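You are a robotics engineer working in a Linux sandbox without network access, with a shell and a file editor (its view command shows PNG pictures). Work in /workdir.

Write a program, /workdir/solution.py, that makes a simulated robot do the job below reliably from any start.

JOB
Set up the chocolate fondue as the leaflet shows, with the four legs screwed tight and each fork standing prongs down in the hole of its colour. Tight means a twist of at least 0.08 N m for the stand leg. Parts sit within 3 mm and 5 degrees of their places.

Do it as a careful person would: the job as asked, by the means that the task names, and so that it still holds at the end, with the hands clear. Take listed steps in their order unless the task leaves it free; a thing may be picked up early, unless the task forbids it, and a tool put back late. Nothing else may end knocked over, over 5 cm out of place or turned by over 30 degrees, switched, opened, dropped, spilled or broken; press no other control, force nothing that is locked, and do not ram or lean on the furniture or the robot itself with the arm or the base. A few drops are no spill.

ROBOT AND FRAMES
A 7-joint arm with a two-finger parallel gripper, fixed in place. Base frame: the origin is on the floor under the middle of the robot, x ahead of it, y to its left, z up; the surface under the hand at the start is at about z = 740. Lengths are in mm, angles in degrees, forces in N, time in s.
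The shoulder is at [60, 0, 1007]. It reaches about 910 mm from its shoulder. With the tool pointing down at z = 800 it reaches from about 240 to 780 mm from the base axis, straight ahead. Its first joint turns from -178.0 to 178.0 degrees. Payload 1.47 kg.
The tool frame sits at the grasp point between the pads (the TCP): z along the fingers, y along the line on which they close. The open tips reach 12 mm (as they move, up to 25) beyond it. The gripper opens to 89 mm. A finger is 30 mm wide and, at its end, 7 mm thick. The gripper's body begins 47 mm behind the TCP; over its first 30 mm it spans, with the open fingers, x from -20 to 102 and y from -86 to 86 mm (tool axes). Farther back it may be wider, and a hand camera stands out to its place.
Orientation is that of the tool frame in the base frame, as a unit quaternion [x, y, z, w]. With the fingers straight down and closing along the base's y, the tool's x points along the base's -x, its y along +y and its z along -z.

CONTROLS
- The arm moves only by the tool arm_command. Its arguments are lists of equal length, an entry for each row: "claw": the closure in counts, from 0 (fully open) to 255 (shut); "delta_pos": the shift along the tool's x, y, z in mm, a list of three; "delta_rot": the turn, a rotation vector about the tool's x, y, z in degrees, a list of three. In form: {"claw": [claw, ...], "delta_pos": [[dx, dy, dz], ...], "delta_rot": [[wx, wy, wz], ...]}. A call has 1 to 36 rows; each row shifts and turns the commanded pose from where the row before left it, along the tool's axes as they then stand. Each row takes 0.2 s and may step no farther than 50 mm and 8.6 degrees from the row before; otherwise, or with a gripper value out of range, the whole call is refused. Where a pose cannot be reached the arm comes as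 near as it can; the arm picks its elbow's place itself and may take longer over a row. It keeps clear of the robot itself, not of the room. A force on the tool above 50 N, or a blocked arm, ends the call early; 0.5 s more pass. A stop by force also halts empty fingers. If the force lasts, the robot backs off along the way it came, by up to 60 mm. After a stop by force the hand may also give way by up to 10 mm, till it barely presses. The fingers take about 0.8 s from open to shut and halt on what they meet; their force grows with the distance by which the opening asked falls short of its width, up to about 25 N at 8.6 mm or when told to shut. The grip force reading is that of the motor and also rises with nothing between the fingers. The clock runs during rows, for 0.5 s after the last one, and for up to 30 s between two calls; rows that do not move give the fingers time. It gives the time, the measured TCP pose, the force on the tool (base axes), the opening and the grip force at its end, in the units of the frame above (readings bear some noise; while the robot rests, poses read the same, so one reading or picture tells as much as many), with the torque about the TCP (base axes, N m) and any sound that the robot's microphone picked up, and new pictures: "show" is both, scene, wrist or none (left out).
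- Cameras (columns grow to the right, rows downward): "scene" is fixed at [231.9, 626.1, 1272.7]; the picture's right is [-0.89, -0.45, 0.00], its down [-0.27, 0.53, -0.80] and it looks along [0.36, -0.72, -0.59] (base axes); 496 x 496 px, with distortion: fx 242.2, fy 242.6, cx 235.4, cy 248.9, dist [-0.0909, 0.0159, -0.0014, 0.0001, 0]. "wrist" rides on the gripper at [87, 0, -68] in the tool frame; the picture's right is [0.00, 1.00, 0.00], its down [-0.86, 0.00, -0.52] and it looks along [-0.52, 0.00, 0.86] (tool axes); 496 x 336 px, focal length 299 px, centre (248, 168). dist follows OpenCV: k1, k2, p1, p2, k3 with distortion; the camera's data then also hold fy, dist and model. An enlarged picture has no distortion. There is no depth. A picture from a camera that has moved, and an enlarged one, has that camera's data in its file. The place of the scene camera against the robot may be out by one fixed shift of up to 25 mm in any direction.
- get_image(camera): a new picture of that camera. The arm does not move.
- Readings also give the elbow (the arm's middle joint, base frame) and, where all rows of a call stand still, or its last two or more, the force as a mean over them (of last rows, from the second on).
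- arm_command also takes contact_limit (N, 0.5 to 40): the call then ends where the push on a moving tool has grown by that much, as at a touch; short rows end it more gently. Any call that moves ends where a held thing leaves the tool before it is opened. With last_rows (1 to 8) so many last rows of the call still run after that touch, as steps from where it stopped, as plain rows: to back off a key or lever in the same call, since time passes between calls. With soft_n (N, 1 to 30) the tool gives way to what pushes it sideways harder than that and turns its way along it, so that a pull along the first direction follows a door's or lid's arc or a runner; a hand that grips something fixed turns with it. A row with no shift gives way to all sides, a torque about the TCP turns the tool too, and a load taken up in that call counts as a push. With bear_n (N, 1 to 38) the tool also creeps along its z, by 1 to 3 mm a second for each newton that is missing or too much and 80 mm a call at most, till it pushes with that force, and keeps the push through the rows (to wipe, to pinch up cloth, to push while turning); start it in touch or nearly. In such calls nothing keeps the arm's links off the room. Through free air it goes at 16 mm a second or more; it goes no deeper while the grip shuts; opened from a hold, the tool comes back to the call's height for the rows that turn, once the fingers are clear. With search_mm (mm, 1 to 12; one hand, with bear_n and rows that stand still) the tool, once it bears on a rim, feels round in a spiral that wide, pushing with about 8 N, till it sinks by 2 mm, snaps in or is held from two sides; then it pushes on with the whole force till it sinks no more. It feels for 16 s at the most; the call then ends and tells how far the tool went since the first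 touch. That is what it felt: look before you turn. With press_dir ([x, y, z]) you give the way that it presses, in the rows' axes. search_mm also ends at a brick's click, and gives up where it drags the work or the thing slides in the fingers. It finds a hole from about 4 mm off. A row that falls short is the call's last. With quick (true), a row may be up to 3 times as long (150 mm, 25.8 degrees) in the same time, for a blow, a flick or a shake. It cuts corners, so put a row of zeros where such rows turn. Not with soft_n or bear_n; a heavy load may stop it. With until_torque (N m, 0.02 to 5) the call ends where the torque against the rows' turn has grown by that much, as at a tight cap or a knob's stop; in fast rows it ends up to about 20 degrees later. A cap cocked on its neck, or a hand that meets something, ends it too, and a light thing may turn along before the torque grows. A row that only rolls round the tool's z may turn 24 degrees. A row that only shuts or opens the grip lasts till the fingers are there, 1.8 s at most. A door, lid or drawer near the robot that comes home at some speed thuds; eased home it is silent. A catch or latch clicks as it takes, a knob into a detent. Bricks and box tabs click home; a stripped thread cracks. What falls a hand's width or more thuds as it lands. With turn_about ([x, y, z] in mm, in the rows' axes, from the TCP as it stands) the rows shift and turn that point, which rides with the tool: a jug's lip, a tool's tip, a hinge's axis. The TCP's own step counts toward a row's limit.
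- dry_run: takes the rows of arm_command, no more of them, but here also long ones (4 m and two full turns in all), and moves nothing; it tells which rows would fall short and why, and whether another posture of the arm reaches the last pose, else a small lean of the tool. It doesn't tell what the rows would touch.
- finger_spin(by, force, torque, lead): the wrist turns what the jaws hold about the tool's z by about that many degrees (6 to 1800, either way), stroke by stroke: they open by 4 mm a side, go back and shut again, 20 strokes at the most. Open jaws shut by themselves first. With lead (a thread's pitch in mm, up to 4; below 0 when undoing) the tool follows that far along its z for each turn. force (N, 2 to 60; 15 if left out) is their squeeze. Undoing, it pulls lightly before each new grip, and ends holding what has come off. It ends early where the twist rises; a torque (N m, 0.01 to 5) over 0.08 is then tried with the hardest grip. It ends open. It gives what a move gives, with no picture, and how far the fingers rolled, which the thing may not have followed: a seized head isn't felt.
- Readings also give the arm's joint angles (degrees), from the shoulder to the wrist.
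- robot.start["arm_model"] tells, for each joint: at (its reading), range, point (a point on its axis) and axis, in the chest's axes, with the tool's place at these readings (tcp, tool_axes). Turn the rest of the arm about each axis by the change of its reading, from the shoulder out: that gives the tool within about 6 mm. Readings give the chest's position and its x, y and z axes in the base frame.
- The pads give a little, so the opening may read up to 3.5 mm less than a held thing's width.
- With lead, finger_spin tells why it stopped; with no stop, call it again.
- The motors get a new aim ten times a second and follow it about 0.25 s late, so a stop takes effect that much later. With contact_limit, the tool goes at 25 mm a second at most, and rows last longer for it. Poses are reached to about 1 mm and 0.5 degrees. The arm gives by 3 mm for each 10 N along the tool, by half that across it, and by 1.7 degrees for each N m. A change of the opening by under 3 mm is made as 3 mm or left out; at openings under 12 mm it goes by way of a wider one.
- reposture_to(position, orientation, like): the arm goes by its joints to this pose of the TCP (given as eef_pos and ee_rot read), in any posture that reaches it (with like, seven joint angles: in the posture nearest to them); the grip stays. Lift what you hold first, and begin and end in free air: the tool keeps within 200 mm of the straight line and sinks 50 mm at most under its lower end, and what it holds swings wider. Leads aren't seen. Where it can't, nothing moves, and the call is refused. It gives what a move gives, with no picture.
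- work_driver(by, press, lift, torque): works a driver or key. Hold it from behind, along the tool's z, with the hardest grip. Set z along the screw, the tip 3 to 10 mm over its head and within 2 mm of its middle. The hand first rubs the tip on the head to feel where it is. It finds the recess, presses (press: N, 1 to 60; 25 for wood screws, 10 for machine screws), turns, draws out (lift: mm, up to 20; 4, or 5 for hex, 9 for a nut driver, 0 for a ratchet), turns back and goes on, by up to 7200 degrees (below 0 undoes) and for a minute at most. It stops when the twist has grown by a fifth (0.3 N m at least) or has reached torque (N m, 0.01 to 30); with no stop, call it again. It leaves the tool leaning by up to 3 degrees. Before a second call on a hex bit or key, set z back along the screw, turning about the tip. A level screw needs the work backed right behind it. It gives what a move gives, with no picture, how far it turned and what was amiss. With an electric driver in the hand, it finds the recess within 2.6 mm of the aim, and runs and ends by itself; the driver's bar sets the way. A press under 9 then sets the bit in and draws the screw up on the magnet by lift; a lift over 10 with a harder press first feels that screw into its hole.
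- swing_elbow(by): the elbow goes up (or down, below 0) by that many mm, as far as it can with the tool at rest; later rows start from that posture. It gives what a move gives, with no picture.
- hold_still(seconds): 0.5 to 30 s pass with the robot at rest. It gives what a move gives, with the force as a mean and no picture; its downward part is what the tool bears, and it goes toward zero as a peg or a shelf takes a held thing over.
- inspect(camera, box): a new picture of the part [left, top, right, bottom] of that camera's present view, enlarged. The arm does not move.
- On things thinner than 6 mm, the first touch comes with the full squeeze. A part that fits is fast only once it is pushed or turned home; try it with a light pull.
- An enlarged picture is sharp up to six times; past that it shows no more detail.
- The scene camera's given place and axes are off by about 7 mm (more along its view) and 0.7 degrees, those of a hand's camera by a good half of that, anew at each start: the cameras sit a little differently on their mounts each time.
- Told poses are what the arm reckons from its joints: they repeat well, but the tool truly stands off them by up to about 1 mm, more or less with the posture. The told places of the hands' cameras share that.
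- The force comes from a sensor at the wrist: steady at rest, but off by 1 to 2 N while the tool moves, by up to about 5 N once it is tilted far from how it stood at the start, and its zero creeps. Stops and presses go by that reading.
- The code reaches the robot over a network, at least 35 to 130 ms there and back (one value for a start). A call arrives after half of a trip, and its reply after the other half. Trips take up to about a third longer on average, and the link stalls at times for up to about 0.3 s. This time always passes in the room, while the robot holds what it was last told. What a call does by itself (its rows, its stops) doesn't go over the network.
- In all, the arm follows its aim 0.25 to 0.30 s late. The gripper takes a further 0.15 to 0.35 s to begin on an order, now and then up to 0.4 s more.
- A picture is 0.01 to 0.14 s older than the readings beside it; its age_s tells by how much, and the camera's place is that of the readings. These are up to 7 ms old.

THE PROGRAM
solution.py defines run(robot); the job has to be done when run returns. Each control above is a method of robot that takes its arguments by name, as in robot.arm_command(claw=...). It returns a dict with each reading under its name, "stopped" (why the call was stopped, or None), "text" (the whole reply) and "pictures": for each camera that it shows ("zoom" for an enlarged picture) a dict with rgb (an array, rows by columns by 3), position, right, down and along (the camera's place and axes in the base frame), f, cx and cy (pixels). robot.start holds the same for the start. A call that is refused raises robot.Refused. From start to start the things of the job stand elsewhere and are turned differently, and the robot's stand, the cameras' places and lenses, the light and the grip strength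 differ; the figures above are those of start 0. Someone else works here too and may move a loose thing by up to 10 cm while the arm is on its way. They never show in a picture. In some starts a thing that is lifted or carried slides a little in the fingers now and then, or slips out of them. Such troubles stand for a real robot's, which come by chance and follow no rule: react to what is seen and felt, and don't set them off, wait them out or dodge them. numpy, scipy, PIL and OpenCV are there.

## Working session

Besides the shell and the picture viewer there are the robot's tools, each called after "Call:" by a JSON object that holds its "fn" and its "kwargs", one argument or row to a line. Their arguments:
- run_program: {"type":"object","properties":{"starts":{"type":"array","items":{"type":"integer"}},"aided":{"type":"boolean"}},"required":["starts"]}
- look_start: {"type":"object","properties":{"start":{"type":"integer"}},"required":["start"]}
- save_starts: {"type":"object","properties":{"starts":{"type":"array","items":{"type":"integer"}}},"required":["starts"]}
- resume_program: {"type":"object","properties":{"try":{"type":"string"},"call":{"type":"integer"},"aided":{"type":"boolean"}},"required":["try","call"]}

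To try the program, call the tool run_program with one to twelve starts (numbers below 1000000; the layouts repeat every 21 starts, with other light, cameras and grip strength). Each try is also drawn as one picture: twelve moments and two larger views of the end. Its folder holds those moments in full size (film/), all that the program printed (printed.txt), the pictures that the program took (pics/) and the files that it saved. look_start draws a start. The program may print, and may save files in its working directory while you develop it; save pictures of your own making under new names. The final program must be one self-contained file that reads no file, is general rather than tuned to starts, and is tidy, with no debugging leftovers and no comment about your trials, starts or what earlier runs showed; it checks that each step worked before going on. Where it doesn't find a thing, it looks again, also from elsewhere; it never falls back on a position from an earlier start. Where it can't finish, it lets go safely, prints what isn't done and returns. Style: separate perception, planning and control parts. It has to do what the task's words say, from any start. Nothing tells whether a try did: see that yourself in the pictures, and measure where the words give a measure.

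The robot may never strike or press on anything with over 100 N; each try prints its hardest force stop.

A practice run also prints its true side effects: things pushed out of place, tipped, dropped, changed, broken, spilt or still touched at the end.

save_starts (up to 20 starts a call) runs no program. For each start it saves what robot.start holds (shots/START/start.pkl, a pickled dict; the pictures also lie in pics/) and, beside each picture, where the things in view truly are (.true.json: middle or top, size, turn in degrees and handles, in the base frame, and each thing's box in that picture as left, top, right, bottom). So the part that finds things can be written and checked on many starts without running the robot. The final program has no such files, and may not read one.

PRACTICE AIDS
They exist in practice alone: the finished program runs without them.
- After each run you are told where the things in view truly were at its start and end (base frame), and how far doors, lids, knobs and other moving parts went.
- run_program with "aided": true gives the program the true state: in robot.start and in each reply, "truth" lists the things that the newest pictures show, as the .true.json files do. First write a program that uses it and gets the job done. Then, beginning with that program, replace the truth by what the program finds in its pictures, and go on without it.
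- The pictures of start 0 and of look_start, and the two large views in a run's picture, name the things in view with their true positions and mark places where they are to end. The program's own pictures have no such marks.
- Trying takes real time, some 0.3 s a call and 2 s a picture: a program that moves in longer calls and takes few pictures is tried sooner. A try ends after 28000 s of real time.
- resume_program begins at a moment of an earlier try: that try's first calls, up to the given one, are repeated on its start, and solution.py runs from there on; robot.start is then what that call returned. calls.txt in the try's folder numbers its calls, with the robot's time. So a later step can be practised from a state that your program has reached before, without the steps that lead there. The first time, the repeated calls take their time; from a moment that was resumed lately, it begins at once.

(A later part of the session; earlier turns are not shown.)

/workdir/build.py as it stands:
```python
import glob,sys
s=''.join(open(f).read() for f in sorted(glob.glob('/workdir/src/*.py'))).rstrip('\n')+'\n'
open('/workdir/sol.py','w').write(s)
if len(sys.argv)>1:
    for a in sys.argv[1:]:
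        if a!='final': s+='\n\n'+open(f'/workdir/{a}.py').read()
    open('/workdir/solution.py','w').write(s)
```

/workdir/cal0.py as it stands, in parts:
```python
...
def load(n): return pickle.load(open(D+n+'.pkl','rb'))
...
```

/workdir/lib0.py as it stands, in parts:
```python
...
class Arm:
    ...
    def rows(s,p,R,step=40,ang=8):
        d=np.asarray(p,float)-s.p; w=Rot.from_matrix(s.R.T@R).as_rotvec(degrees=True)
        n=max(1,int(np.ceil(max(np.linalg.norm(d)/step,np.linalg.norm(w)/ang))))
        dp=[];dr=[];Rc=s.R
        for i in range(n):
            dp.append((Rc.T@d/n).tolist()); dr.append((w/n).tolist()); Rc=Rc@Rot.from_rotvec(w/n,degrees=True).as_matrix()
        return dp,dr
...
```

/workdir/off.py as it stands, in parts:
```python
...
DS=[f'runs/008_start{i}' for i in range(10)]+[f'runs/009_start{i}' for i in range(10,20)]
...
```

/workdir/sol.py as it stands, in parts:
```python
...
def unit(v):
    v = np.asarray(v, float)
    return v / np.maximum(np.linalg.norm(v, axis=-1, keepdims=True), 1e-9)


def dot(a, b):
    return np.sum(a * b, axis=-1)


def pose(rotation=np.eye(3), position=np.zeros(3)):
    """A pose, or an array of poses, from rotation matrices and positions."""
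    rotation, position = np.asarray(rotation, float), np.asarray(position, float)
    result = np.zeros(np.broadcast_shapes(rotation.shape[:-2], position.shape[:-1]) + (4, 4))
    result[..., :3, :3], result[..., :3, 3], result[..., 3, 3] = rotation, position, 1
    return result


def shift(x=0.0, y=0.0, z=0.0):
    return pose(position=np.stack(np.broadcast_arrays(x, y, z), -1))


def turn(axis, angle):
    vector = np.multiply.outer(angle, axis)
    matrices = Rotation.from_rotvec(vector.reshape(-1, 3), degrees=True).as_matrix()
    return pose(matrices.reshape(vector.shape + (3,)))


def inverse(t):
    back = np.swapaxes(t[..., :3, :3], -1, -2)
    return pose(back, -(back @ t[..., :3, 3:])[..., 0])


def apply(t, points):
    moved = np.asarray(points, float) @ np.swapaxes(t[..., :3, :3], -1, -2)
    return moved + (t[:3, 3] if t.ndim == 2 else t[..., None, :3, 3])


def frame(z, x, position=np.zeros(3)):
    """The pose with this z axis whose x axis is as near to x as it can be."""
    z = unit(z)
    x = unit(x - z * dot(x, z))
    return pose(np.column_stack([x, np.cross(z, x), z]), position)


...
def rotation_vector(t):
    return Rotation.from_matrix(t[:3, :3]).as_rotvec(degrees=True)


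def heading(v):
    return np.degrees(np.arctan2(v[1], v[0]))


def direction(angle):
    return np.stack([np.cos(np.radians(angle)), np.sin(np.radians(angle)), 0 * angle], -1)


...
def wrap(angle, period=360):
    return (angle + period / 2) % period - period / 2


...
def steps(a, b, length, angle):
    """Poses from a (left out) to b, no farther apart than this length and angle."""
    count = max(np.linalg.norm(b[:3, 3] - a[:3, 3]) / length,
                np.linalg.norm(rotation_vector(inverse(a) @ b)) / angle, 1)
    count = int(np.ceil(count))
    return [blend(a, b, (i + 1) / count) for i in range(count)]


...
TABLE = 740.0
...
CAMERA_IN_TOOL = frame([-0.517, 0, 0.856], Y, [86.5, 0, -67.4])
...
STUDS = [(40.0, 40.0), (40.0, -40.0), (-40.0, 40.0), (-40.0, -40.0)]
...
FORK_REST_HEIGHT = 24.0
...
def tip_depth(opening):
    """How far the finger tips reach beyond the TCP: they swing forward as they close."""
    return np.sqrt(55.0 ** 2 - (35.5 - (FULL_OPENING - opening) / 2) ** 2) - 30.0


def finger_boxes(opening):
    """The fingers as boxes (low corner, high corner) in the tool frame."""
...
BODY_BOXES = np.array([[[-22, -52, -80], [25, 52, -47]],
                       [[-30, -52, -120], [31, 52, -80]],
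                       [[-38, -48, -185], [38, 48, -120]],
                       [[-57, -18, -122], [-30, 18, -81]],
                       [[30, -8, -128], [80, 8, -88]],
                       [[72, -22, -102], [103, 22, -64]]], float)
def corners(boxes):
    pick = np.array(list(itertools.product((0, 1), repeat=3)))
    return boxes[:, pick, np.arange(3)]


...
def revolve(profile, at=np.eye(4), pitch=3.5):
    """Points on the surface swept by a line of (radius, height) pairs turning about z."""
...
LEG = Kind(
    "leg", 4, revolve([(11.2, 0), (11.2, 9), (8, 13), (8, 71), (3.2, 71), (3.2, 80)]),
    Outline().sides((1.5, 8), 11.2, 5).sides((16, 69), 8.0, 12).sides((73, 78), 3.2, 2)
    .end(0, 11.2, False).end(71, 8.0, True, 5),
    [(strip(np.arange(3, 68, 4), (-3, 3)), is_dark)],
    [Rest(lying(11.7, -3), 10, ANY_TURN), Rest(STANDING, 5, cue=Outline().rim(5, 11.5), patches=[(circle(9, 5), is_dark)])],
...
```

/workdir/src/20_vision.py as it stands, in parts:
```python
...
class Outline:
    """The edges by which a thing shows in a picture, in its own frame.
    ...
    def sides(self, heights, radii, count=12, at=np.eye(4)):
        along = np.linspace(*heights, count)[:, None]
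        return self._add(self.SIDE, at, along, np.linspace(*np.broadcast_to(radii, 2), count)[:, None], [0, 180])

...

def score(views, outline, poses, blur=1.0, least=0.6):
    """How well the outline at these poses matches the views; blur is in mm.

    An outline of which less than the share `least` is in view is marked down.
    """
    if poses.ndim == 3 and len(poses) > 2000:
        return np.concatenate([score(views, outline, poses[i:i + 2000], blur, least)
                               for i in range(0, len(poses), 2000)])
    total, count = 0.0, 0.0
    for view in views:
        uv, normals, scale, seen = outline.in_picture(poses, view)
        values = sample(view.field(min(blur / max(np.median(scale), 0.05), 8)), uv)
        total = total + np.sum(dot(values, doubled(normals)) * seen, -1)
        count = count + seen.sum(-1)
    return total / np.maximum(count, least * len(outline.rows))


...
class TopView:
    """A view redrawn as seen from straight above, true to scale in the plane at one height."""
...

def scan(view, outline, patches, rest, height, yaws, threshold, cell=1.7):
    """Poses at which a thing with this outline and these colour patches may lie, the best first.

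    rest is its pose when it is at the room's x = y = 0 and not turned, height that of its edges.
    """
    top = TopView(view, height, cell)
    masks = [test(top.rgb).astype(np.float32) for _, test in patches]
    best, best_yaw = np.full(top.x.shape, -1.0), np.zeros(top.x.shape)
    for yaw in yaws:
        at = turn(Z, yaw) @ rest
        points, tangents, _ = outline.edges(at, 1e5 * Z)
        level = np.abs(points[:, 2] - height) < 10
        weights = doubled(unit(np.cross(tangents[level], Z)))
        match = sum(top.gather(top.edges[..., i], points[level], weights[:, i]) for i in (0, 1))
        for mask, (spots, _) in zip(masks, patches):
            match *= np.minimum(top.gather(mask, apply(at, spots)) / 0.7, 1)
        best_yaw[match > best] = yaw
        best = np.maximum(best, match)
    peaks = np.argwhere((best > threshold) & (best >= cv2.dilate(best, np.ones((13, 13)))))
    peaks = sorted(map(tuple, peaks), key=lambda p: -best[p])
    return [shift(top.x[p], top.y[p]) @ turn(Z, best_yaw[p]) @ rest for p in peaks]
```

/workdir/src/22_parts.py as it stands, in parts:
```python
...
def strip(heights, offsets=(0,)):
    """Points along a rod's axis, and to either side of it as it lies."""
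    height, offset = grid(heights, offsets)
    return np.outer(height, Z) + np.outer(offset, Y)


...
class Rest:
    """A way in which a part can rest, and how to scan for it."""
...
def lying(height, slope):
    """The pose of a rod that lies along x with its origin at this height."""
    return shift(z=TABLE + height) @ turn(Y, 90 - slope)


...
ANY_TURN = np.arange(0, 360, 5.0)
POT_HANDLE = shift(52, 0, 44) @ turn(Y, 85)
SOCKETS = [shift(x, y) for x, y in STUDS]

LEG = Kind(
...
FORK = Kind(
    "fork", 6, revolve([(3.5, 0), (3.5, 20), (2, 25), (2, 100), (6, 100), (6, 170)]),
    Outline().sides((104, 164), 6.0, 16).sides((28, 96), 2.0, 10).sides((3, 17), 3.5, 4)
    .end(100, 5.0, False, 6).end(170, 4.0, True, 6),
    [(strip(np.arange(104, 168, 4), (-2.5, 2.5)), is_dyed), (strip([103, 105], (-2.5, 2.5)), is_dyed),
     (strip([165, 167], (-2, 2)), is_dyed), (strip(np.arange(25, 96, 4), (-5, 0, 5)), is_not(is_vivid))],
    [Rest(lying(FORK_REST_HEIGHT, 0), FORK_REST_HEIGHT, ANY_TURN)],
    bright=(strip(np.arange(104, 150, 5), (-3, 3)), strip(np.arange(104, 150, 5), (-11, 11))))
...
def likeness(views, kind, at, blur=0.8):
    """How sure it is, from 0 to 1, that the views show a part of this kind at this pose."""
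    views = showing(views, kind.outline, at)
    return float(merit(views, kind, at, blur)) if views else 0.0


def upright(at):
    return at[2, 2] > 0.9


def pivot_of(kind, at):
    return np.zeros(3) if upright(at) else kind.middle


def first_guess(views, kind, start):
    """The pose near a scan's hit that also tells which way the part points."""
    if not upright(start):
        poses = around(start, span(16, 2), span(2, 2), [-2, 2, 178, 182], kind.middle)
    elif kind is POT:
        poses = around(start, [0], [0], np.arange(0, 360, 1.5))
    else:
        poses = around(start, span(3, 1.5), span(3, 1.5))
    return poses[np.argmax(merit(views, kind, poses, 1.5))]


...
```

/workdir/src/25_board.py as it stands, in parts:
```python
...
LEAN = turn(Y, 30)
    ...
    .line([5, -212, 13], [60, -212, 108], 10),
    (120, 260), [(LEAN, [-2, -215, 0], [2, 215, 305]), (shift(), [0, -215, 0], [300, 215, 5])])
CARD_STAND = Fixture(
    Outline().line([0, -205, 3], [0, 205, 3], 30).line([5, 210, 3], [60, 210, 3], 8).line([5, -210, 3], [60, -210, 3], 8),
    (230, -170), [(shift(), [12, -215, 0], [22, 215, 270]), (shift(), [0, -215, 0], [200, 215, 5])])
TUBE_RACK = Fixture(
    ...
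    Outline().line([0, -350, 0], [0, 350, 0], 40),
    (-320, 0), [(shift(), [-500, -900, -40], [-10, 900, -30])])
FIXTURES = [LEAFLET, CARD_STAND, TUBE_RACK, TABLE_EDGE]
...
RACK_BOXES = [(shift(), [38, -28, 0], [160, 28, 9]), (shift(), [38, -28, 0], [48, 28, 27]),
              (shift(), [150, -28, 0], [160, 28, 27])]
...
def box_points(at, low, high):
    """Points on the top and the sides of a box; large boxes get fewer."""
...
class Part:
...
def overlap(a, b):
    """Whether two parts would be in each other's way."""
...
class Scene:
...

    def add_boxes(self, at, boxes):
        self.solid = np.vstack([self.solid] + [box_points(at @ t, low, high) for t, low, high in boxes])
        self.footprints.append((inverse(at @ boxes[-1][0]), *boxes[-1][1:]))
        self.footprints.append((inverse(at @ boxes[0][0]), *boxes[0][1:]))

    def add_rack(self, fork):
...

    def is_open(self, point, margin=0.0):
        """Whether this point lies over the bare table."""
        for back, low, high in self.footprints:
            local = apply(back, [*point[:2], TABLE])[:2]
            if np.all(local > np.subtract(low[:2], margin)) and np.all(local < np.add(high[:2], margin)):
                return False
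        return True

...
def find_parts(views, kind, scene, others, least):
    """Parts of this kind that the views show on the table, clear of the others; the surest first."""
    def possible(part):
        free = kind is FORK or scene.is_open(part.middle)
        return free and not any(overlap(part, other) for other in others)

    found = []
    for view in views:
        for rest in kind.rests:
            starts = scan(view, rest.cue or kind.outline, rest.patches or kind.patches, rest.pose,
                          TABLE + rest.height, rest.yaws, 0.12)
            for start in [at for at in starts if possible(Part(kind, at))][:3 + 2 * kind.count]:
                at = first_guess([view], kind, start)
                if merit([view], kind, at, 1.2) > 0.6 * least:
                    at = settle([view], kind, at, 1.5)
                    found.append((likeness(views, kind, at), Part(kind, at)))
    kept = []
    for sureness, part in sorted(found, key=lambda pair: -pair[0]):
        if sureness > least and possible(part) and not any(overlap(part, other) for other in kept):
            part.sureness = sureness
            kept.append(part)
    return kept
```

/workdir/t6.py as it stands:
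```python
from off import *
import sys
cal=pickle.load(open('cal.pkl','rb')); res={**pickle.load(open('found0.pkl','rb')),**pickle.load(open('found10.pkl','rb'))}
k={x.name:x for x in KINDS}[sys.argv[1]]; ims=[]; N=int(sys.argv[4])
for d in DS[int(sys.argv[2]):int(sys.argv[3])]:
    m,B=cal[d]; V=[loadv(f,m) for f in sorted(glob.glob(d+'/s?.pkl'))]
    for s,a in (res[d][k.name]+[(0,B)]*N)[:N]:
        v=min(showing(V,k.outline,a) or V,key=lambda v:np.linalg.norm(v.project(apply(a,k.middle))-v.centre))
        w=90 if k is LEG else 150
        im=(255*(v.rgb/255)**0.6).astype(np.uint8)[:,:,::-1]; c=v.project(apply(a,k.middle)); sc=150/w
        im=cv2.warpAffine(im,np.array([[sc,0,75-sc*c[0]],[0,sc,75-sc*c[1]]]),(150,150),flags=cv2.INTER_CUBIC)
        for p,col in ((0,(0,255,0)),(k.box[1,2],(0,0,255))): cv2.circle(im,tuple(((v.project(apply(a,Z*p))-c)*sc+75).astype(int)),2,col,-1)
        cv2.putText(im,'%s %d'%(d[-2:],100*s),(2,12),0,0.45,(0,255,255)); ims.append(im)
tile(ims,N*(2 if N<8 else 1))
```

View /workdir/v/a.png

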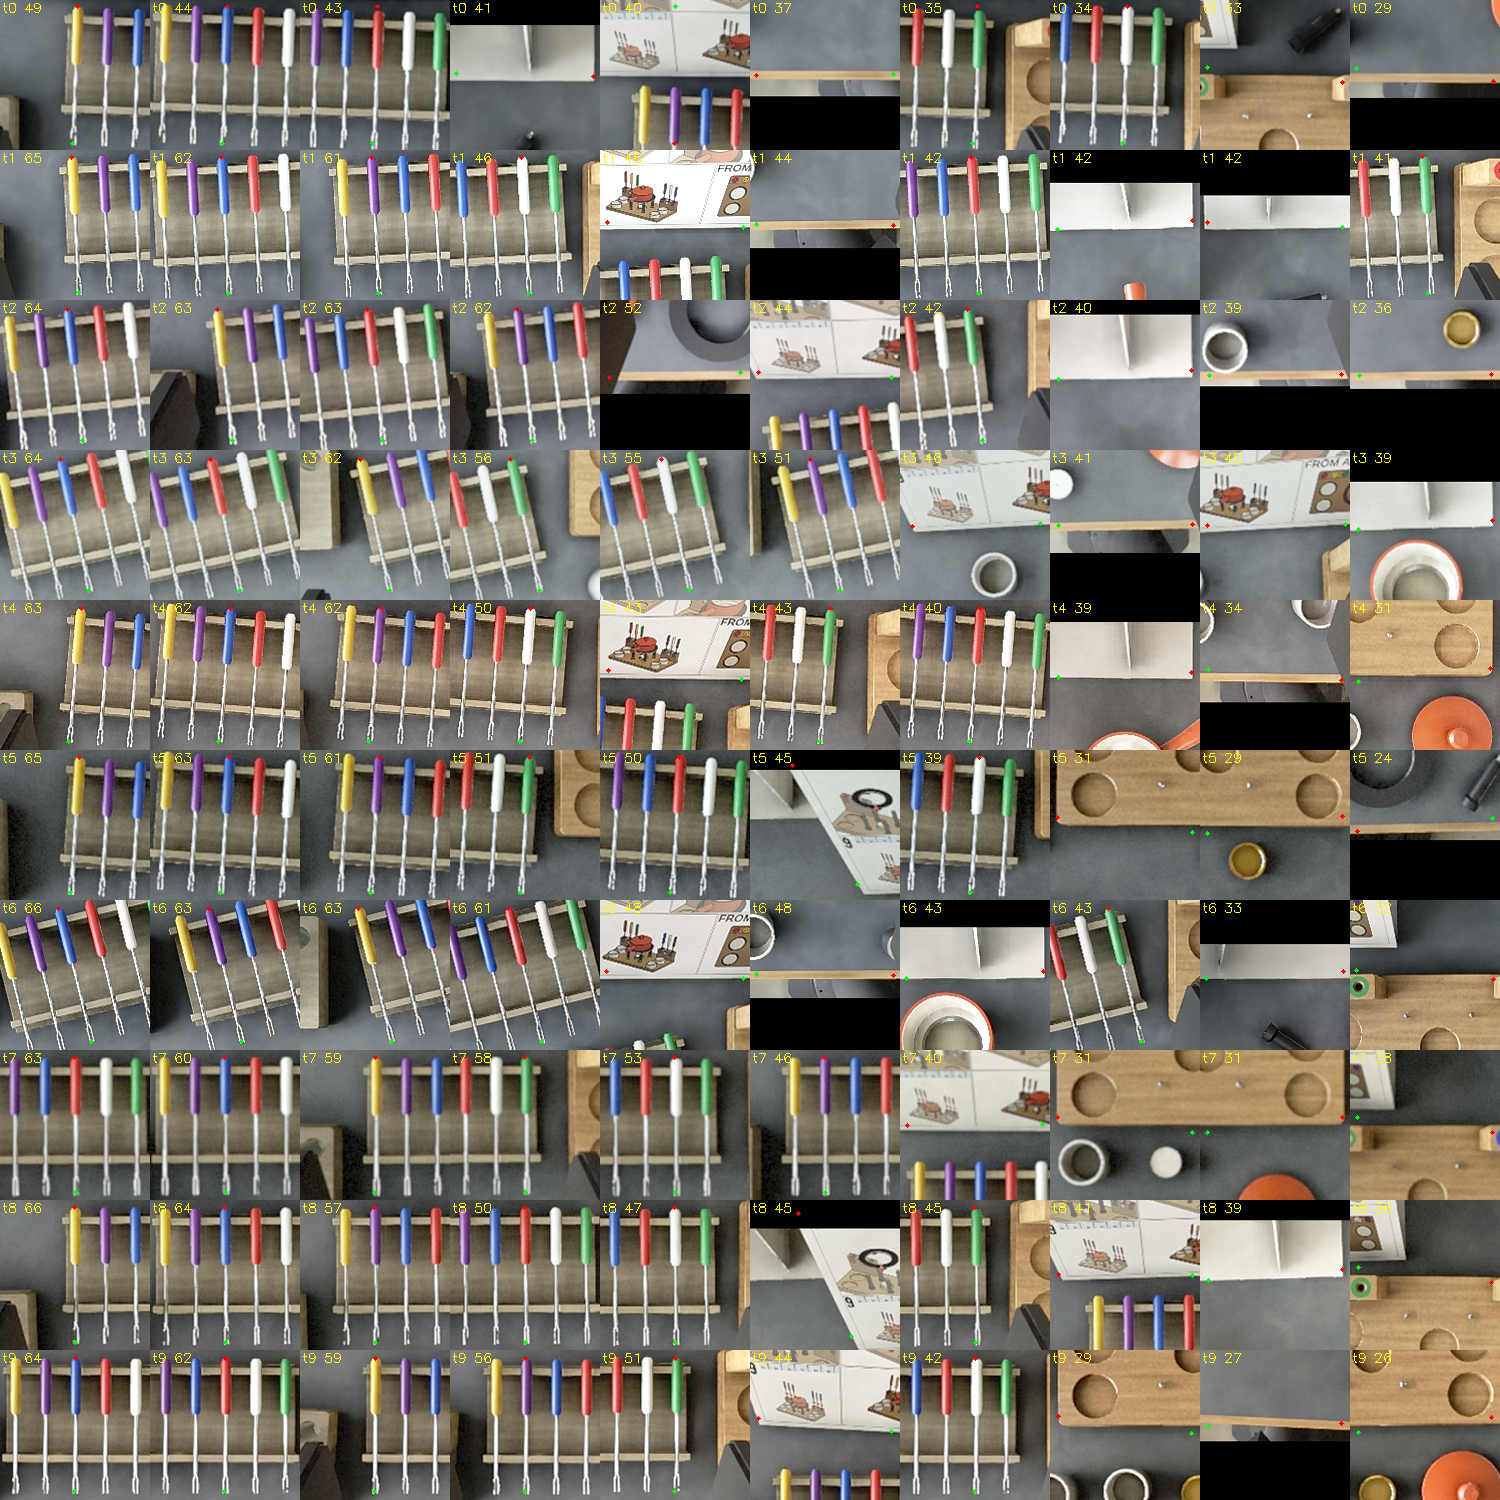

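```bash
cd /workdir; python3 - <<'EOF'
p='/workdir/src/22_parts.py'; s=open(p).read()
s=s.replace("[Rest(lying(FORK_REST_HEIGHT, 0), FORK_REST_HEIGHT, ANY_TURN)],","[Rest(IN_RACK, FORK_REST_HEIGHT, ANY_TURN[:36], Outline().sides((102, 168), 6.0, 16), HANDLE_PATCH)],")
s=s.replace("[(strip(np.arange(104, 168, 4), (-2.5, 2.5)), is_dyed), (strip([103, 105], (-2.5, 2.5)), is_dyed),\n     (strip([165, 167], (-2, 2)), is_dyed), (strip","HANDLE_PATCH + [(strip([103, 105], (-2.5, 2.5)), is_dyed), (strip([165, 167], (-2, 2)), is_dyed),\n                    (strip")
s=s.replace("SOCKETS = [shift(x, y) for x, y in STUDS]\n","HANDLE_PATCH = [(strip(np.arange(104, 168, 4), (-2.5, 2.5)), is_dyed)]\nIN_RACK = lying(FORK_REST_HEIGHT, 0)\n")
s=s.replace('''def pivot_of(kind, at):
    return np.zeros(3) if upright(at) else kind.middle
''','''def pivot_of(kind, at):
    """The middle of what a part is best known by."""
    return np.zeros(3) if upright(at) else 135 * Z if kind is FORK else kind.middle
''').replace("[-2, 2, 178, 182], kind.middle)","[-2, 2, 178, 182], pivot_of(kind, start))")
open(p,'w').write(s)
p='/workdir/src/20_vision.py'; s=open(p).read()
s=s.replace("def score(views, outline, poses, blur=1.0, least=0.6)","def score(views, outline, poses, blur=1.0, least=0.75)")
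s=s.replace('''        at = turn(Z, yaw) @ rest
        points, tangents, _''','''        at = turn(Z, yaw) @ centred
        points, tangents, _''').replace("    top = TopView(view, height, cell)\n","    top = TopView(view, height, cell)\n    centred = shift(*-apply(rest, outline.rows[:, :3].mean(0))[:2]) @ rest\n").replace("turn(Z, best_yaw[p]) @ rest for","turn(Z, best_yaw[p]) @ centred for").replace("cell=1.7","cell=1.8")
open(p,'w').write(s)
p='/workdir/src/25_board.py'; s=open(p).read()
s=s.replace('''        free = kind is FORK or scene.is_open(part.middle)
        return free and not any(overlap(part, other) for other in others)''','''        spots = apply(part.at, np.outer([0.2, 0.6], kind.box[1, 2] * Z))
        free = all(scene.is_open(spot, 14, racks=kind is not FORK) for spot in spots)
        return free and not any(overlap(part, other) for other in others)''')
s=s.replace("found.append((likeness(views, kind, at), Part(kind, at)))","found.append((likeness([view], kind, at), Part(kind, at)))")
s=s.replace('''    def add_boxes(self, at, boxes):
        self.solid = np.vstack([self.solid] + [box_points(at @ t, low, high) for t, low, high in boxes])
        self.footprints.append((inverse(at @ boxes[-1][0]), *boxes[-1][1:]))
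        self.footprints.append((inverse(at @ boxes[0][0]), *boxes[0][1:]))
''','''    def add_boxes(self, at, boxes):
        """Adds a fixed thing; its first box is what it covers of the table."""
        self.solid = np.vstack([self.solid] + [box_points(at @ t, low, high) for t, low, high in boxes])
        self.footprints.append((inverse(at), np.array(boxes[0][1:])[:, :2], boxes is RACK_BOXES))
''').replace('''    def is_open(self, point, margin=0.0):
        """Whether this point lies over the bare table."""
        for back, low, high in self.footprints:
            local = apply(back, [*point[:2], TABLE])[:2]
            if np.all(local > np.subtract(low[:2], margin)) and np.all(local < np.add(high[:2], margin)):
''','''    def is_open(self, point, margin, racks=True):
        """Whether this point lies over the bare table, this far from its edge and all fixed things."""
        for back, (low, high), is_rack in self.footprints:
            local = apply(back, point)[:2]
            if (racks or not is_rack) and np.all((local > low - margin) & (local < high + margin)):
''')
s=s.replace("[(LEAN, [-2, -215, 0], [2, 215, 305]), (shift(), [0, -215, 0], [300, 215, 5])]","[(shift(), [0, -215, 0], [300, 450, 5]), (LEAN, [-2, -215, 0], [2, 215, 305])]").replace("[300, 450, 5]","[300, 215, 5]")
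s=s.replace("[(shift(), [12, -215, 0], [22, 215, 270]), (shift(), [0, -215, 0], [200, 215, 5])]","[(shift(), [0, -215, 0], [200, 900, 5]), (shift(), [12, -215, 0], [22, 215, 270])]")
s=s.replace("[-10, 900, -30]","[0, 900, -30]")
open(p,'w').write(s)
EOF
python3 build.py; (OMP_NUM_THREADS=1 python3 t5.py 0 10 > v/o1.txt & OMP_NUM_THREADS=1 python3 t5.py 10 20 > v/o2.txt; wait); cat v/o1.txt v/o2.txt | sed 's/^\(..\).*|ork/\1 ork/'
```

```text
t0 ork 64x 64 56 39x 30x 30x 25x |leg 45 45 42 42 37 1+12s
t1 ork 71 66 65 63 63 62 31x |leg 61 61 48 45 24 1+17s
t2 ork 70 68 68 66 64 63 25x |leg 56 49 44 43 32 1+13s
t3 ork 68 67 66 63 62 44 20x |leg 56 45 43 38 23 1+14s
t4 ork 71 65 64 64 62 59 33x |leg 53 51 49 38 32 1+20s
t5 ork 67 66 65 64 63 49 30x |leg 55 47 36 30 28 1+19s
t6 ork 70 68 66 64 64 62 31x |leg 59 52 48 47 42 1+19s
t7 ork 69 69 69 68 61 47 21x |leg 53 43 43 41 32 1+16s
t8 ork 71 71 69 69 66 64 33x |leg 43 43 41 41 26 1+24s
t9 ork 70 69 67 65 64 40 28x |leg 49 48 46 42 39 1+19s
10 ork 68 68 67 66 65 62 27x |leg 56 50 48 39 30 1+19s
11 ork 30x 22x 20 19x 16x 15x 14x |leg 45 44 43 43 40 1+18s
12 ork 69 68 68 61 47 42 39x |leg 50 41 39 35 34 1+13s
13 ork 71 71 69 69 65 63 33x |leg 56 54 51 47 28 1+14s
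14 ork 72 70 69 67 66 63 38x |leg 51 50 46 38 35 1+19s
15 ork 72 64 63 63 60 49 39x |leg 55 51 44 41 40 1+14s
16 ork 67 67 66 65 62 62 30x |leg 47 46 42 42 29 1+19s
17 ork 65 62 61 60 59 57 33x |leg 44 43 42 41 37 1+15s
18 ork 34x 29x 17x 15x 15x 14x 14 |leg 69 57 47 42 39 1+17s
19 ork 68 67 64 63 63 61 38x |leg 58 49 47 44 31 1+20s
```

```bash
cd /workdir; python3 - <<'EOF'
p='/workdir/src/25_board.py'; s=open(p).read()
s=s.replace('''    def possible(part):
        spots = apply(part.at, np.outer([0.2, 0.6], kind.box[1, 2] * Z))
''','''    def possible(part, shares=(0.2, 0.7)):
        spots = apply(part.at, np.outer(shares, kind.box[1, 2] * Z))
''').replace("if possible(Part(kind, at))]","if possible(Part(kind, at), [0.7])]")
open(p,'w').write(s)
EOF
cat > src/30_kin.py <<'EOF'


# ======================================================================================
# Planning: the arm's kinematics
# ======================================================================================

SHOULDER = np.array([60.0, 0.0, 1007.0])
UPPER_ARM, FOREARM, HAND = np.array([[52.5, 0, 293.0], [-77.5, 0, 342.5], [-76.0, 0, 246.8]])
JOINT_LIMITS = np.array([[-175, 175], [-116, 118], [-175, 175], [-3, 181], [-175, 175], [-95, 178], [-175, 175]])
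FLANGE = np.diag([-1.0, -1.0, 1.0])


def about(axis, angle):
    """Rotation matrices about y (axis 1) or z (axis 2)."""
    c, s = np.cos(np.radians(angle)), np.sin(np.radians(angle))
    i, j = (axis + 1) % 3, (axis + 2) % 3
    matrix = np.zeros(np.shape(angle) + (3, 3))
    matrix[..., axis, axis], matrix[..., i, i], matrix[..., j, j], matrix[..., j, i], matrix[..., i, j] = 1, c, c, s, -s
    return matrix


def chain(joints):
    """The tool's pose, and a point on each joint's axis and its direction."""
    frames, rotation = [], np.eye(3)
    for i, angle in enumerate(joints):
        rotation = rotation @ about(2 - i % 2, angle)
        frames.append(rotation)
    elbow = SHOULDER + frames[2] @ UPPER_ARM
    wrist = elbow + frames[3] @ FOREARM
    tcp = wrist + frames[5] @ HAND
    points = np.array([SHOULDER, SHOULDER, SHOULDER, elbow, wrist, wrist, tcp])
    return pose(frames[6] @ FLANGE, tcp), points, np.array([f[:, 2 - i % 2] for i, f in enumerate(frames)])


def postures(tool):
    """The joint angles that put the tool at this pose, for each angle of the last joint."""
    q7 = np.arange(-174, 175, 3.0)
    r6 = tool[:3, :3] @ FLANGE @ about(2, -q7)
    reach = tool[:3, 3] - r6 @ HAND - SHOULDER
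    upper, fore = np.linalg.norm(UPPER_ARM), np.linalg.norm(FOREARM)
    cosine = (dot(reach, reach) - upper ** 2 - fore ** 2) / (2 * upper * fore)
    ok = np.abs(cosine) < 1
    q7, r6, reach = q7[ok], r6[ok], unit(reach[ok])
    q4 = np.degrees(np.arctan2(*UPPER_ARM[::2]) - np.arctan2(*FOREARM[::2]) + np.arccos(cosine[ok]))
    reach3 = unit(UPPER_ARM + about(1, q4) @ FOREARM)
    normal3 = np.cross(Y, reach3)
    along = dot(r6[:, :, 1], reach)
    across = r6[:, :, 1] - along[:, None] * reach
    slope = np.tan(np.radians(q4) - np.arctan2(reach3[:, 0], reach3[:, 2]))
    share = -along / (np.linalg.norm(across, axis=1) * slope + 1e-9)
    rest = np.sqrt(np.maximum(1 - share ** 2, 0))
    found = []
    for side in (1, -1):
        normal = share[:, None] * unit(across) + side * rest[:, None] * np.cross(reach, unit(across))
        r3 = (np.stack([reach, normal, np.cross(reach, normal)], -1)
              @ np.stack([reach3, normal3, np.cross(reach3, normal3)], -2))
        wrist = np.swapaxes(r3 @ about(1, q4), 1, 2) @ r6
        q5, q6 = np.arctan2(-wrist[:, 0, 1], wrist[:, 1, 1]), np.arctan2(-wrist[:, 2, 0], wrist[:, 2, 2])
        for s in (1, -1):
            q1, q3 = np.arctan2(s * r3[:, 1, 2], s * r3[:, 0, 2]), np.arctan2(s * r3[:, 2, 1], -s * r3[:, 2, 0])
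            q2 = s * np.arccos(np.clip(r3[:, 2, 2], -1, 1))
            found.append(np.column_stack([*np.degrees([q1, q2, q3]), q4, *np.degrees([q5, q6]), q7])[np.abs(share) <= 1])
    found = np.vstack(found)
    return found[slack(found).min(-1) > 0]


def slack(joints):
    """How far each joint is from the nearer end of its range."""
    return np.minimum(joints - JOINT_LIMITS[:, 0], JOINT_LIMITS[:, 1] - joints)


def strain(joints):
    """How awkward a posture is: the elbow out of the upright plane, or joints near their ends."""
    ends = np.maximum(0, np.array([30, 20, 30, 8, 30, 35, 30]) - slack(joints)).sum(-1)
    return 0.5 * np.abs(joints[..., 2]) + 0.25 * np.abs(joints[..., 4]) + 2 * ends


def easiest_posture(tool):
    found = postures(tool)
    return found[np.argmin(strain(found))] if len(found) else None


def track(joints, poses):
    """The joint angles by which the arm follows these poses; None if it can't."""
    path, weights = [], np.array([1, 1, 1, 200, 200, 200.0])
    for target in poses:
        for _ in range(8):
            tool, points, axes = chain(joints)
            miss = weights * np.r_[target[:3, 3] - tool[:3, 3], np.radians(rotation_vector(target @ tool.T))]
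            if np.linalg.norm(miss) < 1.0:
                break
            jacobian = weights[:, None] * np.vstack([np.cross(axes, tool[:3, 3] - points).T, axes.T])
            joints = joints + np.degrees(jacobian.T @ np.linalg.solve(jacobian @ jacobian.T + 25 * np.eye(6), miss))
        else:
            return None
        if slack(joints).min() < 0:
            return None
        path.append(joints)
    return path
EOF
cat > src/40_arm.py <<'EOF'


# ======================================================================================
# Control: the arm and the gripper
# ======================================================================================


class Arm:
    """The robot, moved by poses of its tool."""

    def __init__(self, robot):
        self.robot, self.claw = robot, 0
        self.note(robot.start)

    def note(self, reply):
        self.tool = pose(Rotation.from_quat(reply["ee_rot"]).as_matrix(), reply["eef_pos"])
        self.joints, self.force = np.array(reply["joint angles"]), np.array(reply["wrist_force"])
        self.opening, self.stopped, self.reply = reply["gripper_width"], reply["stopped"], reply
        return reply

    def rows(self, poses, **options):
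        """Sends the tool through these poses, one to a row; False if it was stopped on the way."""
        for first in range(0, len(poses), 36):
            part = poses[first:first + 36]
            moves = [inverse(a) @ b for a, b in zip([self.tool] + part, part)]
            self.note(self.robot.arm_command(
                claw=[self.claw] * len(part), delta_pos=[m[:3, 3].tolist() for m in moves],
                delta_rot=[rotation_vector(m).tolist() for m in moves], **options))
            if self.stopped:
                return False
        return True

    def reposture(self, target, like):
        try:
            self.note(self.robot.reposture_to(position=target[:3, 3].tolist(), like=like.tolist(),
                                              orientation=Rotation.from_matrix(target[:3, :3]).as_quat().tolist()))
        except self.robot.Refused:
            return False
        return not self.stopped
EOF
cat > e1.py <<'EOF'
np.set_printoptions(precision=1,suppress=True,linewidth=170)
def hand(p,yaw,tilt=0,roll=0): return shift(*p)@turn(Z,yaw)@turn(Y,-tilt)@turn(X,roll)@turn(Y,180)@turn(Z,180)
def run(robot):
    a=Arm(robot); t=hand((450,0,1000),0); print(a.reposture(t,easiest_posture(t)),a.joints)
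    log=[]
    for t in [hand((450,300,950),60),hand((600,250,950),0,20,20),hand((500,-100,1000),-90,0,0),hand((550,-100,1000),-60,45,0),hand((600,-100,1000),-30,90,0),hand((600,100,1000),40,90,0),hand((450,0,1000),0),hand((450,0,1000),140),hand((450,0,1000),175,40),hand((450,0,1000),90),hand((450,0,1000),0)]:
        P=steps(a.tool,t,30,7); q0=a.joints; pr=track(q0,P); c=a.reply['clock']; a.rows(P); log.append((q0,P,a.joints))
        print(len(P),round(a.reply['clock']-c,1),a.joints,None if pr is None else a.joints-pr[-1],a.tool[:3,3]-t[:3,3],a.stopped)
    import pickle; pickle.dump(log,open('log.pkl','wb'))
    np.set_printoptions(precision=2)
    for d in ([.3,0,0],[.3,0,0],[.3,0,0],[.3,0,0],[-.3,0,0],[-.3,0,0],[-1,0,0],[0,.3,0],[0,.3,0],[0,.3,0],[0,-.3,0],[0,-1,0],[0,0,0]):
        t=a.tool; a.rows([shift(*d)@t,shift(*d)@t]); print(d,a.tool[:3,3]-t[:3,3],end=' | ')
EOF
python3 build.py e1; python3 -c "
from sol import *
import time
q=np.array([10,20,30,80,10,50,20.]); T=chain(q)[0]; t=time.time(); P=postures(T); print(time.time()-t,len(P),max(np.abs(chain(p)[0]-T).max() for p in P)); S=steps(T,shift(0,-300,0)@T,30,7); t=time.time(); print(track(q,S)[-1],time.time()-t)"
```

```text
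0.00067138671875 77 9.725329164211871e-08
[-19.96566181  -4.21478951  17.5890556  107.71861591  51.96540371
  63.36930403 -24.54012965] 0.00460362434387207
```

Call:
{"fn": "run_program", "kwargs": {
  "starts": [0],
  "aided": true
}}

```text
start 0: the program ran to its end; ended at 46 s after 25 calls; force stops 0; side effects: none; picture: runs/010_start0/film.png
truly, at the start (base frame, mm): fondue board middle [635.0, -20.0, 782.0], turned -90.0 degrees; tea light holder middle [471.0, 9.0, 748.0], turned 108.0 degrees; tea light middle [447.0, 95.0, 749.0], turned 156.0 degrees; pot ring middle [458.0, -300.0, 747.0], turned -59.0 degrees; fondue pot middle [665.0, -318.0, 771.0], turned 0.0 degrees; fondue pot lid middle [415.0, -127.0, 760.0], turned 171.0 degrees; dipping dish middle [371.0, 141.0, 756.0], turned 14.0 degrees; dipping dish middle [386.0, 432.0, 756.0], turned 86.0 degrees; dipping dish middle [492.0, 262.0, 756.0], turned -96.0 degrees; dipping dish middle [494.0, 344.0, 756.0], turned 156.0 degrees; fondue fork middle [656.0, 272.0, 764.0], turned -92.0 degrees; fondue fork middle [659.0, 386.0, 764.0], turned -92.0 degrees; fondue fork middle [653.0, 196.0, 764.0], turned -92.0 degrees; fondue fork middle [657.0, 310.0, 764.0], turned -92.0 degrees; fondue fork middle [654.0, 234.0, 764.0], turned -92.0 degrees; fondue fork middle [658.0, 348.0, 764.0], turned -92.0 degrees
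truly, at the end (base frame, mm): fondue board middle [635.0, -20.0, 782.0], turned -90.0 degrees; tea light holder middle [471.0, 9.0, 748.0], turned 108.0 degrees; tea light middle [447.0, 95.0, 749.0], turned 156.0 degrees; pot ring middle [458.0, -300.0, 747.0], turned -59.0 degrees; fondue pot middle [665.0, -318.0, 771.0], turned 0.0 degrees; fondue pot lid middle [415.0, -127.0, 760.0], turned 171.0 degrees; dipping dish middle [371.0, 141.0, 756.0], turned 14.0 degrees; dipping dish middle [386.0, 432.0, 756.0], turned 86.0 degrees; dipping dish middle [492.0, 262.0, 756.0], turned -96.0 degrees; dipping dish middle [494.0, 344.0, 756.0], turned 156.0 degrees; fondue fork middle [656.0, 272.0, 764.0], turned -92.0 degrees; fondue fork middle [659.0, 386.0, 764.0], turned -92.0 degrees; fondue fork middle [653.0, 196.0, 764.0], turned -92.0 degrees; fondue fork middle [657.0, 310.0, 764.0], turned -92.0 degrees; fondue fork middle [654.0, 234.0, 764.0], turned -92.0 degrees; fondue fork middle [658.0, 348.0, 764.0], turned -92.0 degrees
True [ -0.3 -16.3   0.5 128.3  -0.2  68.1   0.3]
11 2.8 [ 19.8   5.2  18.4 113.6  -1.8  61.3 -20.9] [ 1.1 -5.9  2.6  7.8 -9.1 -9.8  2.2] [-0.1  0.1  2.1] None
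9 2.3 [ 12.1  10.2  11.1 117.3  20.   28.4   2.9] [-12.  -23.5   2.4  44.4  37.6 -55.2  -6.9] [-0.2  0.3 -0.1] None
14 3.4 [ -6.5  -5.   -6.1 117.1  -0.5  67.7  78. ] [ 10.2  11.8 -23.7 -21.7  49.2  19.8 -23.1] [-1.3  0.6 -0.5] None
8 2.2 [ -4.4  -7.8   5.3 131.  -55.7  47.2  96.9] [  2.3 -14.3  11.6  27.7 -59.1 -25.3  26.4] [-0.2 -0.1 -0.2] None
8 2.3 [  -7.5   -1.     7.7  144.7 -144.3   59.3  159.9] [ -1.8   1.4   6.4  19.1 -96.5  24.5  79.4] [-0.3  0.5  0.3] None
10 1.6 [  17.8   -5.2  -19.3  148.3 -175.2   53.9  175.3] None [   0.3 -126.     0.2] None
13 3.3 [-123.6  -34.    96.3   98.5 -145.4  -79.3  146.9] None [ 0.1 -0.4 -0.4] None
21 4.8 [-138.3  -18.7  126.6   96.  -164.6  -73.    25. ] None [ 0.2  0.2 -0.4] None
8 1.6 [-172.4  -32.6  163.5   75.5 -169.4  -94.8   12.9] [-15.3 -11.4  26.5 -18.4 -17.3 -14.3  34.5] [-0.4  0.1 -0.5] None
11 2.8 [-131.2  -23.1  114.5   96.4 -158.3  -74.7   69.5] [ 27.6   9.4 -32.1  18.3   9.   17.6  -7.8] [ 0.6 -0.1  0.4] None
13 3.2 [-123.3  -38.7   91.7   98.7 -140.8  -82.3  142.4] None [ 0.1 -0.2  0.5] None
[0.3, 0, 0] [0.1 0.1 0.1] | [0.3, 0, 0] [0.9 0.4 0. ] | [0.3, 0, 0] [-0.1  0.   0. ] | [0.3, 0, 0] [0. 0. 0.] | [-0.3, 0, 0] [0. 0. 0.] | [-0.3, 0, 0] [0. 0. 0.] | [-1, 0, 0] [-0.9 -0.4  0. ] | [0, 0.3, 0] [0.1 0.  0. ] | [0, 0.3, 0] [-0.6  1.  -0.1] | [0, 0.3, 0] [0.  0.1 0. ] | [0, -0.3, 0] [ 0.  -0.1  0. ] | [0, -1, 0] [ 0.4 -0.9  0.1] | [0, 0, 0] [-0.1 -0.1  0. ] |
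```

```bash
cd /workdir; sed -i 's/target @ tool.T/target @ inverse(tool)/' src/30_kin.py; python3 build.py; python3 -c "
from off import *
np.set_printoptions(precision=1)
import sol
for q0,P,q1 in pickle.load(open('runs/010_start0/log.pkl','rb')):
    r=track(q0,P); print(q1, None if r is None else q1-r[-1], easiest_posture(P[-1]))
"; grep -n "" runs/010_start0/calls.txt | sed -n 6,9p | cut -c1-400
```

```text
[ 19.8   5.2  18.4 113.6  -1.8  61.3 -20.9] [ 0.1 -0.2 -0.  -0.1  0.2  0.1  0.1] [ 20.    5.4  18.1 113.7  -1.9  61.2 -21. ]
[ 12.1  10.2  11.1 117.3  20.   28.4   2.9] [-0.1  0.   0.1 -0.   0.4  0.1 -0.8] [ 15.2  10.1   7.9 117.3  20.7  28.5   3. ]
[ -6.5  -5.   -6.1 117.1  -0.5  67.7  78. ] [-0.7 -0.1  0.7  0.3  0.2 -0.3  0.3] [ -1.1  -4.7 -11.3 116.6  -1.   68.   78. ]
[ -4.4  -7.8   5.3 131.  -55.7  47.2  96.9] [-0.1  0.1  0.1 -0.1  0.4  0.  -0.6] [ 16.5  -8.  -14.5 130.7 -58.7  49.4  99. ]
[  -7.5   -1.     7.7  144.7 -144.3   59.3  159.9] [ 0.6  0.  -0.5  0.1 -0.1  0.3  0.1] [ 59.7  46.4 -59.7 144.9  35.2 -60.4  27. ]
[  17.8   -5.2  -19.3  148.3 -175.2   53.9  175.3] None [-55.5  42.1  47.6 136.2 -58.  -58.5  -6. ]
[-123.6  -34.    96.3   98.5 -145.4  -79.3  146.9] [  6.3 -10.1 -16.1   1.8  11.7  -4.3 -11.2] [  0.  -16.5  -0.  128.4  -0.   68.1   0. ]
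[-138.3  -18.7  126.6   96.  -164.6  -73.    25. ] [ 3.1 -1.1 -4.3  0.1  1.6 -0.2 -1.8] [  -4.2  -16.5    3.8  128.4    1.1   68.1 -141. ]
[-172.4  -32.6  163.5   75.5 -169.4  -94.8   12.9] None [ 131.6  -87.7  -61.3   82.4  -48.4  143.6 -111. ]
[-131.2  -23.1  114.5   96.4 -158.3  -74.7   69.5] [ 23.6  -8.6 -34.3   0.7  13.7  -2.7 -12.8] [ -0.  -16.5   0.  128.4   0.   68.1 -90. ]
[-123.3  -38.7   91.7   98.7 -140.8  -82.3  142.4] [-0.3 -0.4 -0.3 -0.1  0.4 -0.5 -0.6] [  0.  -16.5  -0.  128.4  -0.   68.1   0. ]
6:6 16.2 s arm_command
7:7 17.8 s arm_command
8:8 21.1 s arm_command
9:9 25.9 s arm_command
```

```bash
cd /workdir
cat > src/35_plan.py <<'EOF'


# ======================================================================================
# Planning: clearance and routes
# ======================================================================================

DOWN = turn(X, 180)     # the tool pointing down, its camera toward +x
ROBOT_BASE = revolve([(80, 0), (80, 350), (0, 350)], shift(*SHOULDER[:2], TABLE), 25)


def hand_boxes(opening):
    """The fingers as they are, and the rest of the hand with some room round it."""
    return np.concatenate([finger_boxes(opening), BODY_BOXES + [[-5], [5]]])


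def load_box(kind, hold):
    """A held part as a box in the tool frame."""
    points = apply(inverse(hold), kind.surface[::5])
    return np.array([[points.min(0), points.max(0)]])


def gap(points, tool, boxes, most=20.0):
    """How near boxes that ride with the tool come to these points; most if they are farther off."""
    local = apply(inverse(tool), points)
    least = most
    local = local[np.all((local > boxes[:, 0].min(0) - most) & (local < boxes[:, 1].max(0) + most), 1)]
    for low, high in boxes:
        outside = np.maximum(low - local, local - high)
        outside = outside[outside.max(1) < least] if len(outside) else outside
        if len(outside):
            least = min(least, (np.linalg.norm(np.maximum(outside, 0), axis=1) + np.minimum(outside.max(1), 0)).min())
    return least


def lowest(tool, boxes):
    """The height of the boxes' lowest corner above the table."""
    return apply(tool, corners(boxes).reshape(-1, 3))[:, 2].min() - TABLE


def arm_is_clear(points, joints):
    """Whether the forearm and the wrist keep away from the table and from these points."""
    tool, origins, _ = chain(joints)
    spine = [origins[3], origins[4], apply(tool, -HAND[2] * Z), apply(tool, -190 * Z)]
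    balls = np.vstack([np.linspace(a, b, count) for a, b, count in zip(spine, spine[1:], (6, 3, 3))]
                      + [apply(tool, [-260 * Z])])
    near = points[points[:, 2] > balls[:, 2].min() - 70]
    return balls[:, 2].min() > TABLE + 70 and not np.any(np.linalg.norm(near[:, None] - balls, axis=-1) < 68)


def raised(tool, height):
    """The same pose, no lower than this."""
    return shift(z=max(height - tool[2, 3], 0)) @ tool


def backed(tool, length):
    return tool @ shift(z=-length)


def sweeps(start, goal):
    """Ways from start to goal on an arc round the robot, with the tool turning one way or the other."""
    quaternion = Rotation.from_matrix((goal @ inverse(start))[:3, :3]).as_quat()
    twist = wrap(2 * np.degrees(np.arctan2(quaternion[2], quaternion[3])))
    swing = rotation_vector(turn(Z, -twist) @ goal @ inverse(start))
    a, b = start[:3, 3] - SHOULDER, goal[:3, 3] - SHOULDER
    arc = wrap(heading(b) - heading(a))
    for yaw in sorted((twist - 360, twist, twist + 360), key=lambda angle: abs(angle - arc))[:2]:
        length = np.linalg.norm(b - a) * (1 + abs(arc) / 800)
        count = int(max(length / 30, np.hypot(yaw, np.linalg.norm(swing)) / 7)) + 1
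        share = np.linspace(0, 1, count + 1)[1:]
        radius = np.interp(share, [0, 1], [np.hypot(*a[:2]), np.hypot(*b[:2])])
        position = radius[:, None] * direction(heading(a) + share * arc) + np.outer(a[2] + share * (b[2] - a[2]), Z)
        rotation = turn(Z, share * yaw) @ turn(unit(swing), share * np.linalg.norm(swing)) @ start
        yield list(pose(rotation[:, :3, :3], position + SHOULDER))


def find_route(start, joints, goal, points, hand, load=np.zeros((0, 2, 3))):
    """The lowest clear way (up, across, down) and the posture at its end; None if there is none."""
    boxes, solid = np.concatenate([hand, load]), np.vstack([points, ROBOT_BASE])
    for height in min(start[2, 3], goal[2, 3]) + np.array([0, 20, 40, 70, 100, 140, 190, 250]):
        high, over = raised(start, height), raised(goal, height)
        up = steps(start, high, 20, 7) + [high] if high[2, 3] > start[2, 3] else []
        down = [over] + steps(over, goal, 20, 7) if over[2, 3] > goal[2, 3] else []
        if any(gap(points, tool, hand, 2) < 0.5 for tool in up + down):
            return None
        for across in sweeps(high, over):
            if all(lowest(tool, boxes) > 12 and gap(solid, tool, boxes, 12) >= 12 for tool in [high] + across):
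                path = track(joints, up + across + down)
                if path and all(arm_is_clear(points[::7], q) for q in path[::-3]):
                    return up + across + down, path[-1]
    return None


def looking_at(point, range_, bearing, slant, roll=0.0):
    """The tool's pose for a camera that looks at point, toward the bearing and this far off plumb."""
    camera = turn(Z, bearing) @ turn(Y, -slant) @ turn(Z, roll) @ frame(-Z, -Y)
    return pose(position=point) @ camera @ shift(z=-range_) @ inverse(CAMERA_IN_TOOL)


def bearing_of(point):
    return heading(point - SHOULDER)


def overhead(point, range_, yaw=None):
    """An easy pose from which the camera looks down at this point, the picture's top toward yaw."""
    bearing = bearing_of(point)
    options = []
    for slant in (0, 8, -8, 16, -16, 24, -24, 32, -32, 42):
        tool = looking_at(point, range_, bearing, slant, 0 if yaw is None else wrap(yaw - bearing))
        joints = easiest_posture(tool)
        if joints is not None:
            options.append((strain(joints) + 2 * abs(slant) + max(0, 25 - joints[5]), slant, tool))
    return min(options)[2] if options else None


# ======================================================================================
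# Planning: grasps and transfers
# ======================================================================================


@dataclass
class Grasp:
    hold: np.ndarray        # the tool's pose in the part's frame
    width: float            # of the part between the pads
    opening: float          # with which the fingers come and go
    cost: float


LEANS = (0, 8, -8, 16, -16, 25, -25, 35, -35)


def grasps_from_above(width, room, tip_height, bite, leans=LEANS, radius=0.0, cost=0.0):
    """Grasps on an upright part, across its middle or, with a radius, on its wall.

    The pads cover `bite` of it, and their lowest corner stays at tip_height.
    """
    for yaw, lean, flip in itertools.product(np.arange(0, 360, 15.0), leans, (0, 180) if radius else (0,)):
        sine, cosine = abs(np.sin(np.radians(lean))), np.cos(np.radians(lean))
        centre = turn(Z, yaw) @ shift(0, radius, tip_height + bite) @ turn(Z, flip) @ turn(Y, lean) @ DOWN
        beyond = (bite - 15 * sine) / cosine
        if beyond > 2:
            yield Grasp(backed(centre, tip_depth(width) - beyond), width, width + room, cost + 1.5 * abs(lean))


def grasps_on_rod(width, room, heights, below, leans, rolls, ideal):
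    """Grasps on a rod that lies: leaning along it, rolled about it, the tips at most `below` its axis."""
    for height, lean, roll, flip in itertools.product(heights, leans, rolls, (0, 180)):
        turned = turn(Z, roll) @ turn(Y, 90 + lean) @ turn(Z, flip)
        edge = apply(turned, corners(finger_boxes(width + room)[[0, 5]]).reshape(-1, 3))[:, 0].max()
        depth = min((below - edge) / turned[0, 2], -12.0)
        beyond = depth + tip_depth(width)
        side = np.clip(15 - (15 - beyond) * 0, -15, 15) * 0
        yield Grasp(shift(z=height) @ turned @ shift(z=depth), width, width + room, abs(lean - ideal) * 0.5 + abs(roll))
EOF
python3 - <<'EOF'
import sys; sys.path.insert(0,'/workdir')
EOF
cat > t10.py <<'EOF'
from off import *
res={**pickle.load(open('f0.bak','rb')),**pickle.load(open('found0.pkl','rb')),**pickle.load(open('found10.pkl','rb'))}
for d in DS:
    print(d[-2:],' '.join('(%d %4d)'%(np.hypot(*(apply(a,LEG.middle)-SHOULDER)[:2]),wrap(heading(a[:3,2])-bearing_of(a[:3,3])) if not upright(a) else 999) for s,a in res[d]['leg'][:4]),
      '| fork',' '.join('(%d %4d)'%(np.hypot(*(apply(a,125*Z)-SHOULDER)[:2]),wrap(heading(a[:3,2])-bearing_of(apply(a,125*Z)))) for s,a in sorted(res[d]['fork'][:5],key=lambda x:np.hypot(*(x[1][:2,3]-SHOULDER[:2])))[::4]))
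EOF
python3 build.py; python3 t10.py
```

```text
t0 (635   17) (630  -62) (692  122) (760  -14) | fork (641  -19) (713  120)
t1 (645  -52) (736  -67) (660   64) (875    6) | fork (645   -8) (699  -23)
t2 (615  -16) (753  -56) (548    7) (583  -67) | fork (687  -18) (769  -32)
t3 (517   50) (544  -21) (520   19) (725  -32) | fork (691  -27) (798  -40)
t4 (702  -71) (639 -108) (582 -127) (750 -121) | fork (684  -24) (761  -35)
t5 (731 -129) (435    6) (540  -97) (625 -176) | fork (659  -33) (782  -45)
t6 (584  156) (742 -117) (809 -176) (626 -167) | fork (668  -12) (719  -25)
t7 (577  148) (723    9) (606  130) (670  -23) | fork (696  -27) (801  -40)
t8 (566 -173) (732 -155) (525   86) (668 -155) | fork (697  -23) (791  -35)
t9 (561 -122) (665  -72) (594  141) (658  -15) | fork (691  -22) (766  -33)
10 (670  999) (755   54) (712  176) (620   95) | fork (676  -10) (735  -24)
11 (689  -27) (592  -23) (651  152) (484   51) | fork (730   34) (836 -139)
12 (741 -168) (833  118) (618  118) (625  -14) | fork (679  -17) (740  -29)
13 (774   40) (824   43) (673  139) (558 -134) | fork (677  -22) (751  -34)
14 (631    9) (771   20) (488 -153) (775   95) | fork (676  -24) (772  -37)
15 (509 -116) (618  -30) (720   29) (788  -13) | fork (689  -27) (794  -39)
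16 (733 -134) (668 -153) (785  -23) (580  -90) | fork (687   -5) (716  -17)
17 (598   74) (799 -145) (796 -163) (687   45) | fork (655  -14) (709  -26)
18 (715  -84) (753   41) (466 -165) (713  -39) | fork (655  -29) (854 -139)
19 (715  110) (622 -102) (845 -170) (564 -154) | fork (672  -19) (757  -33)
```

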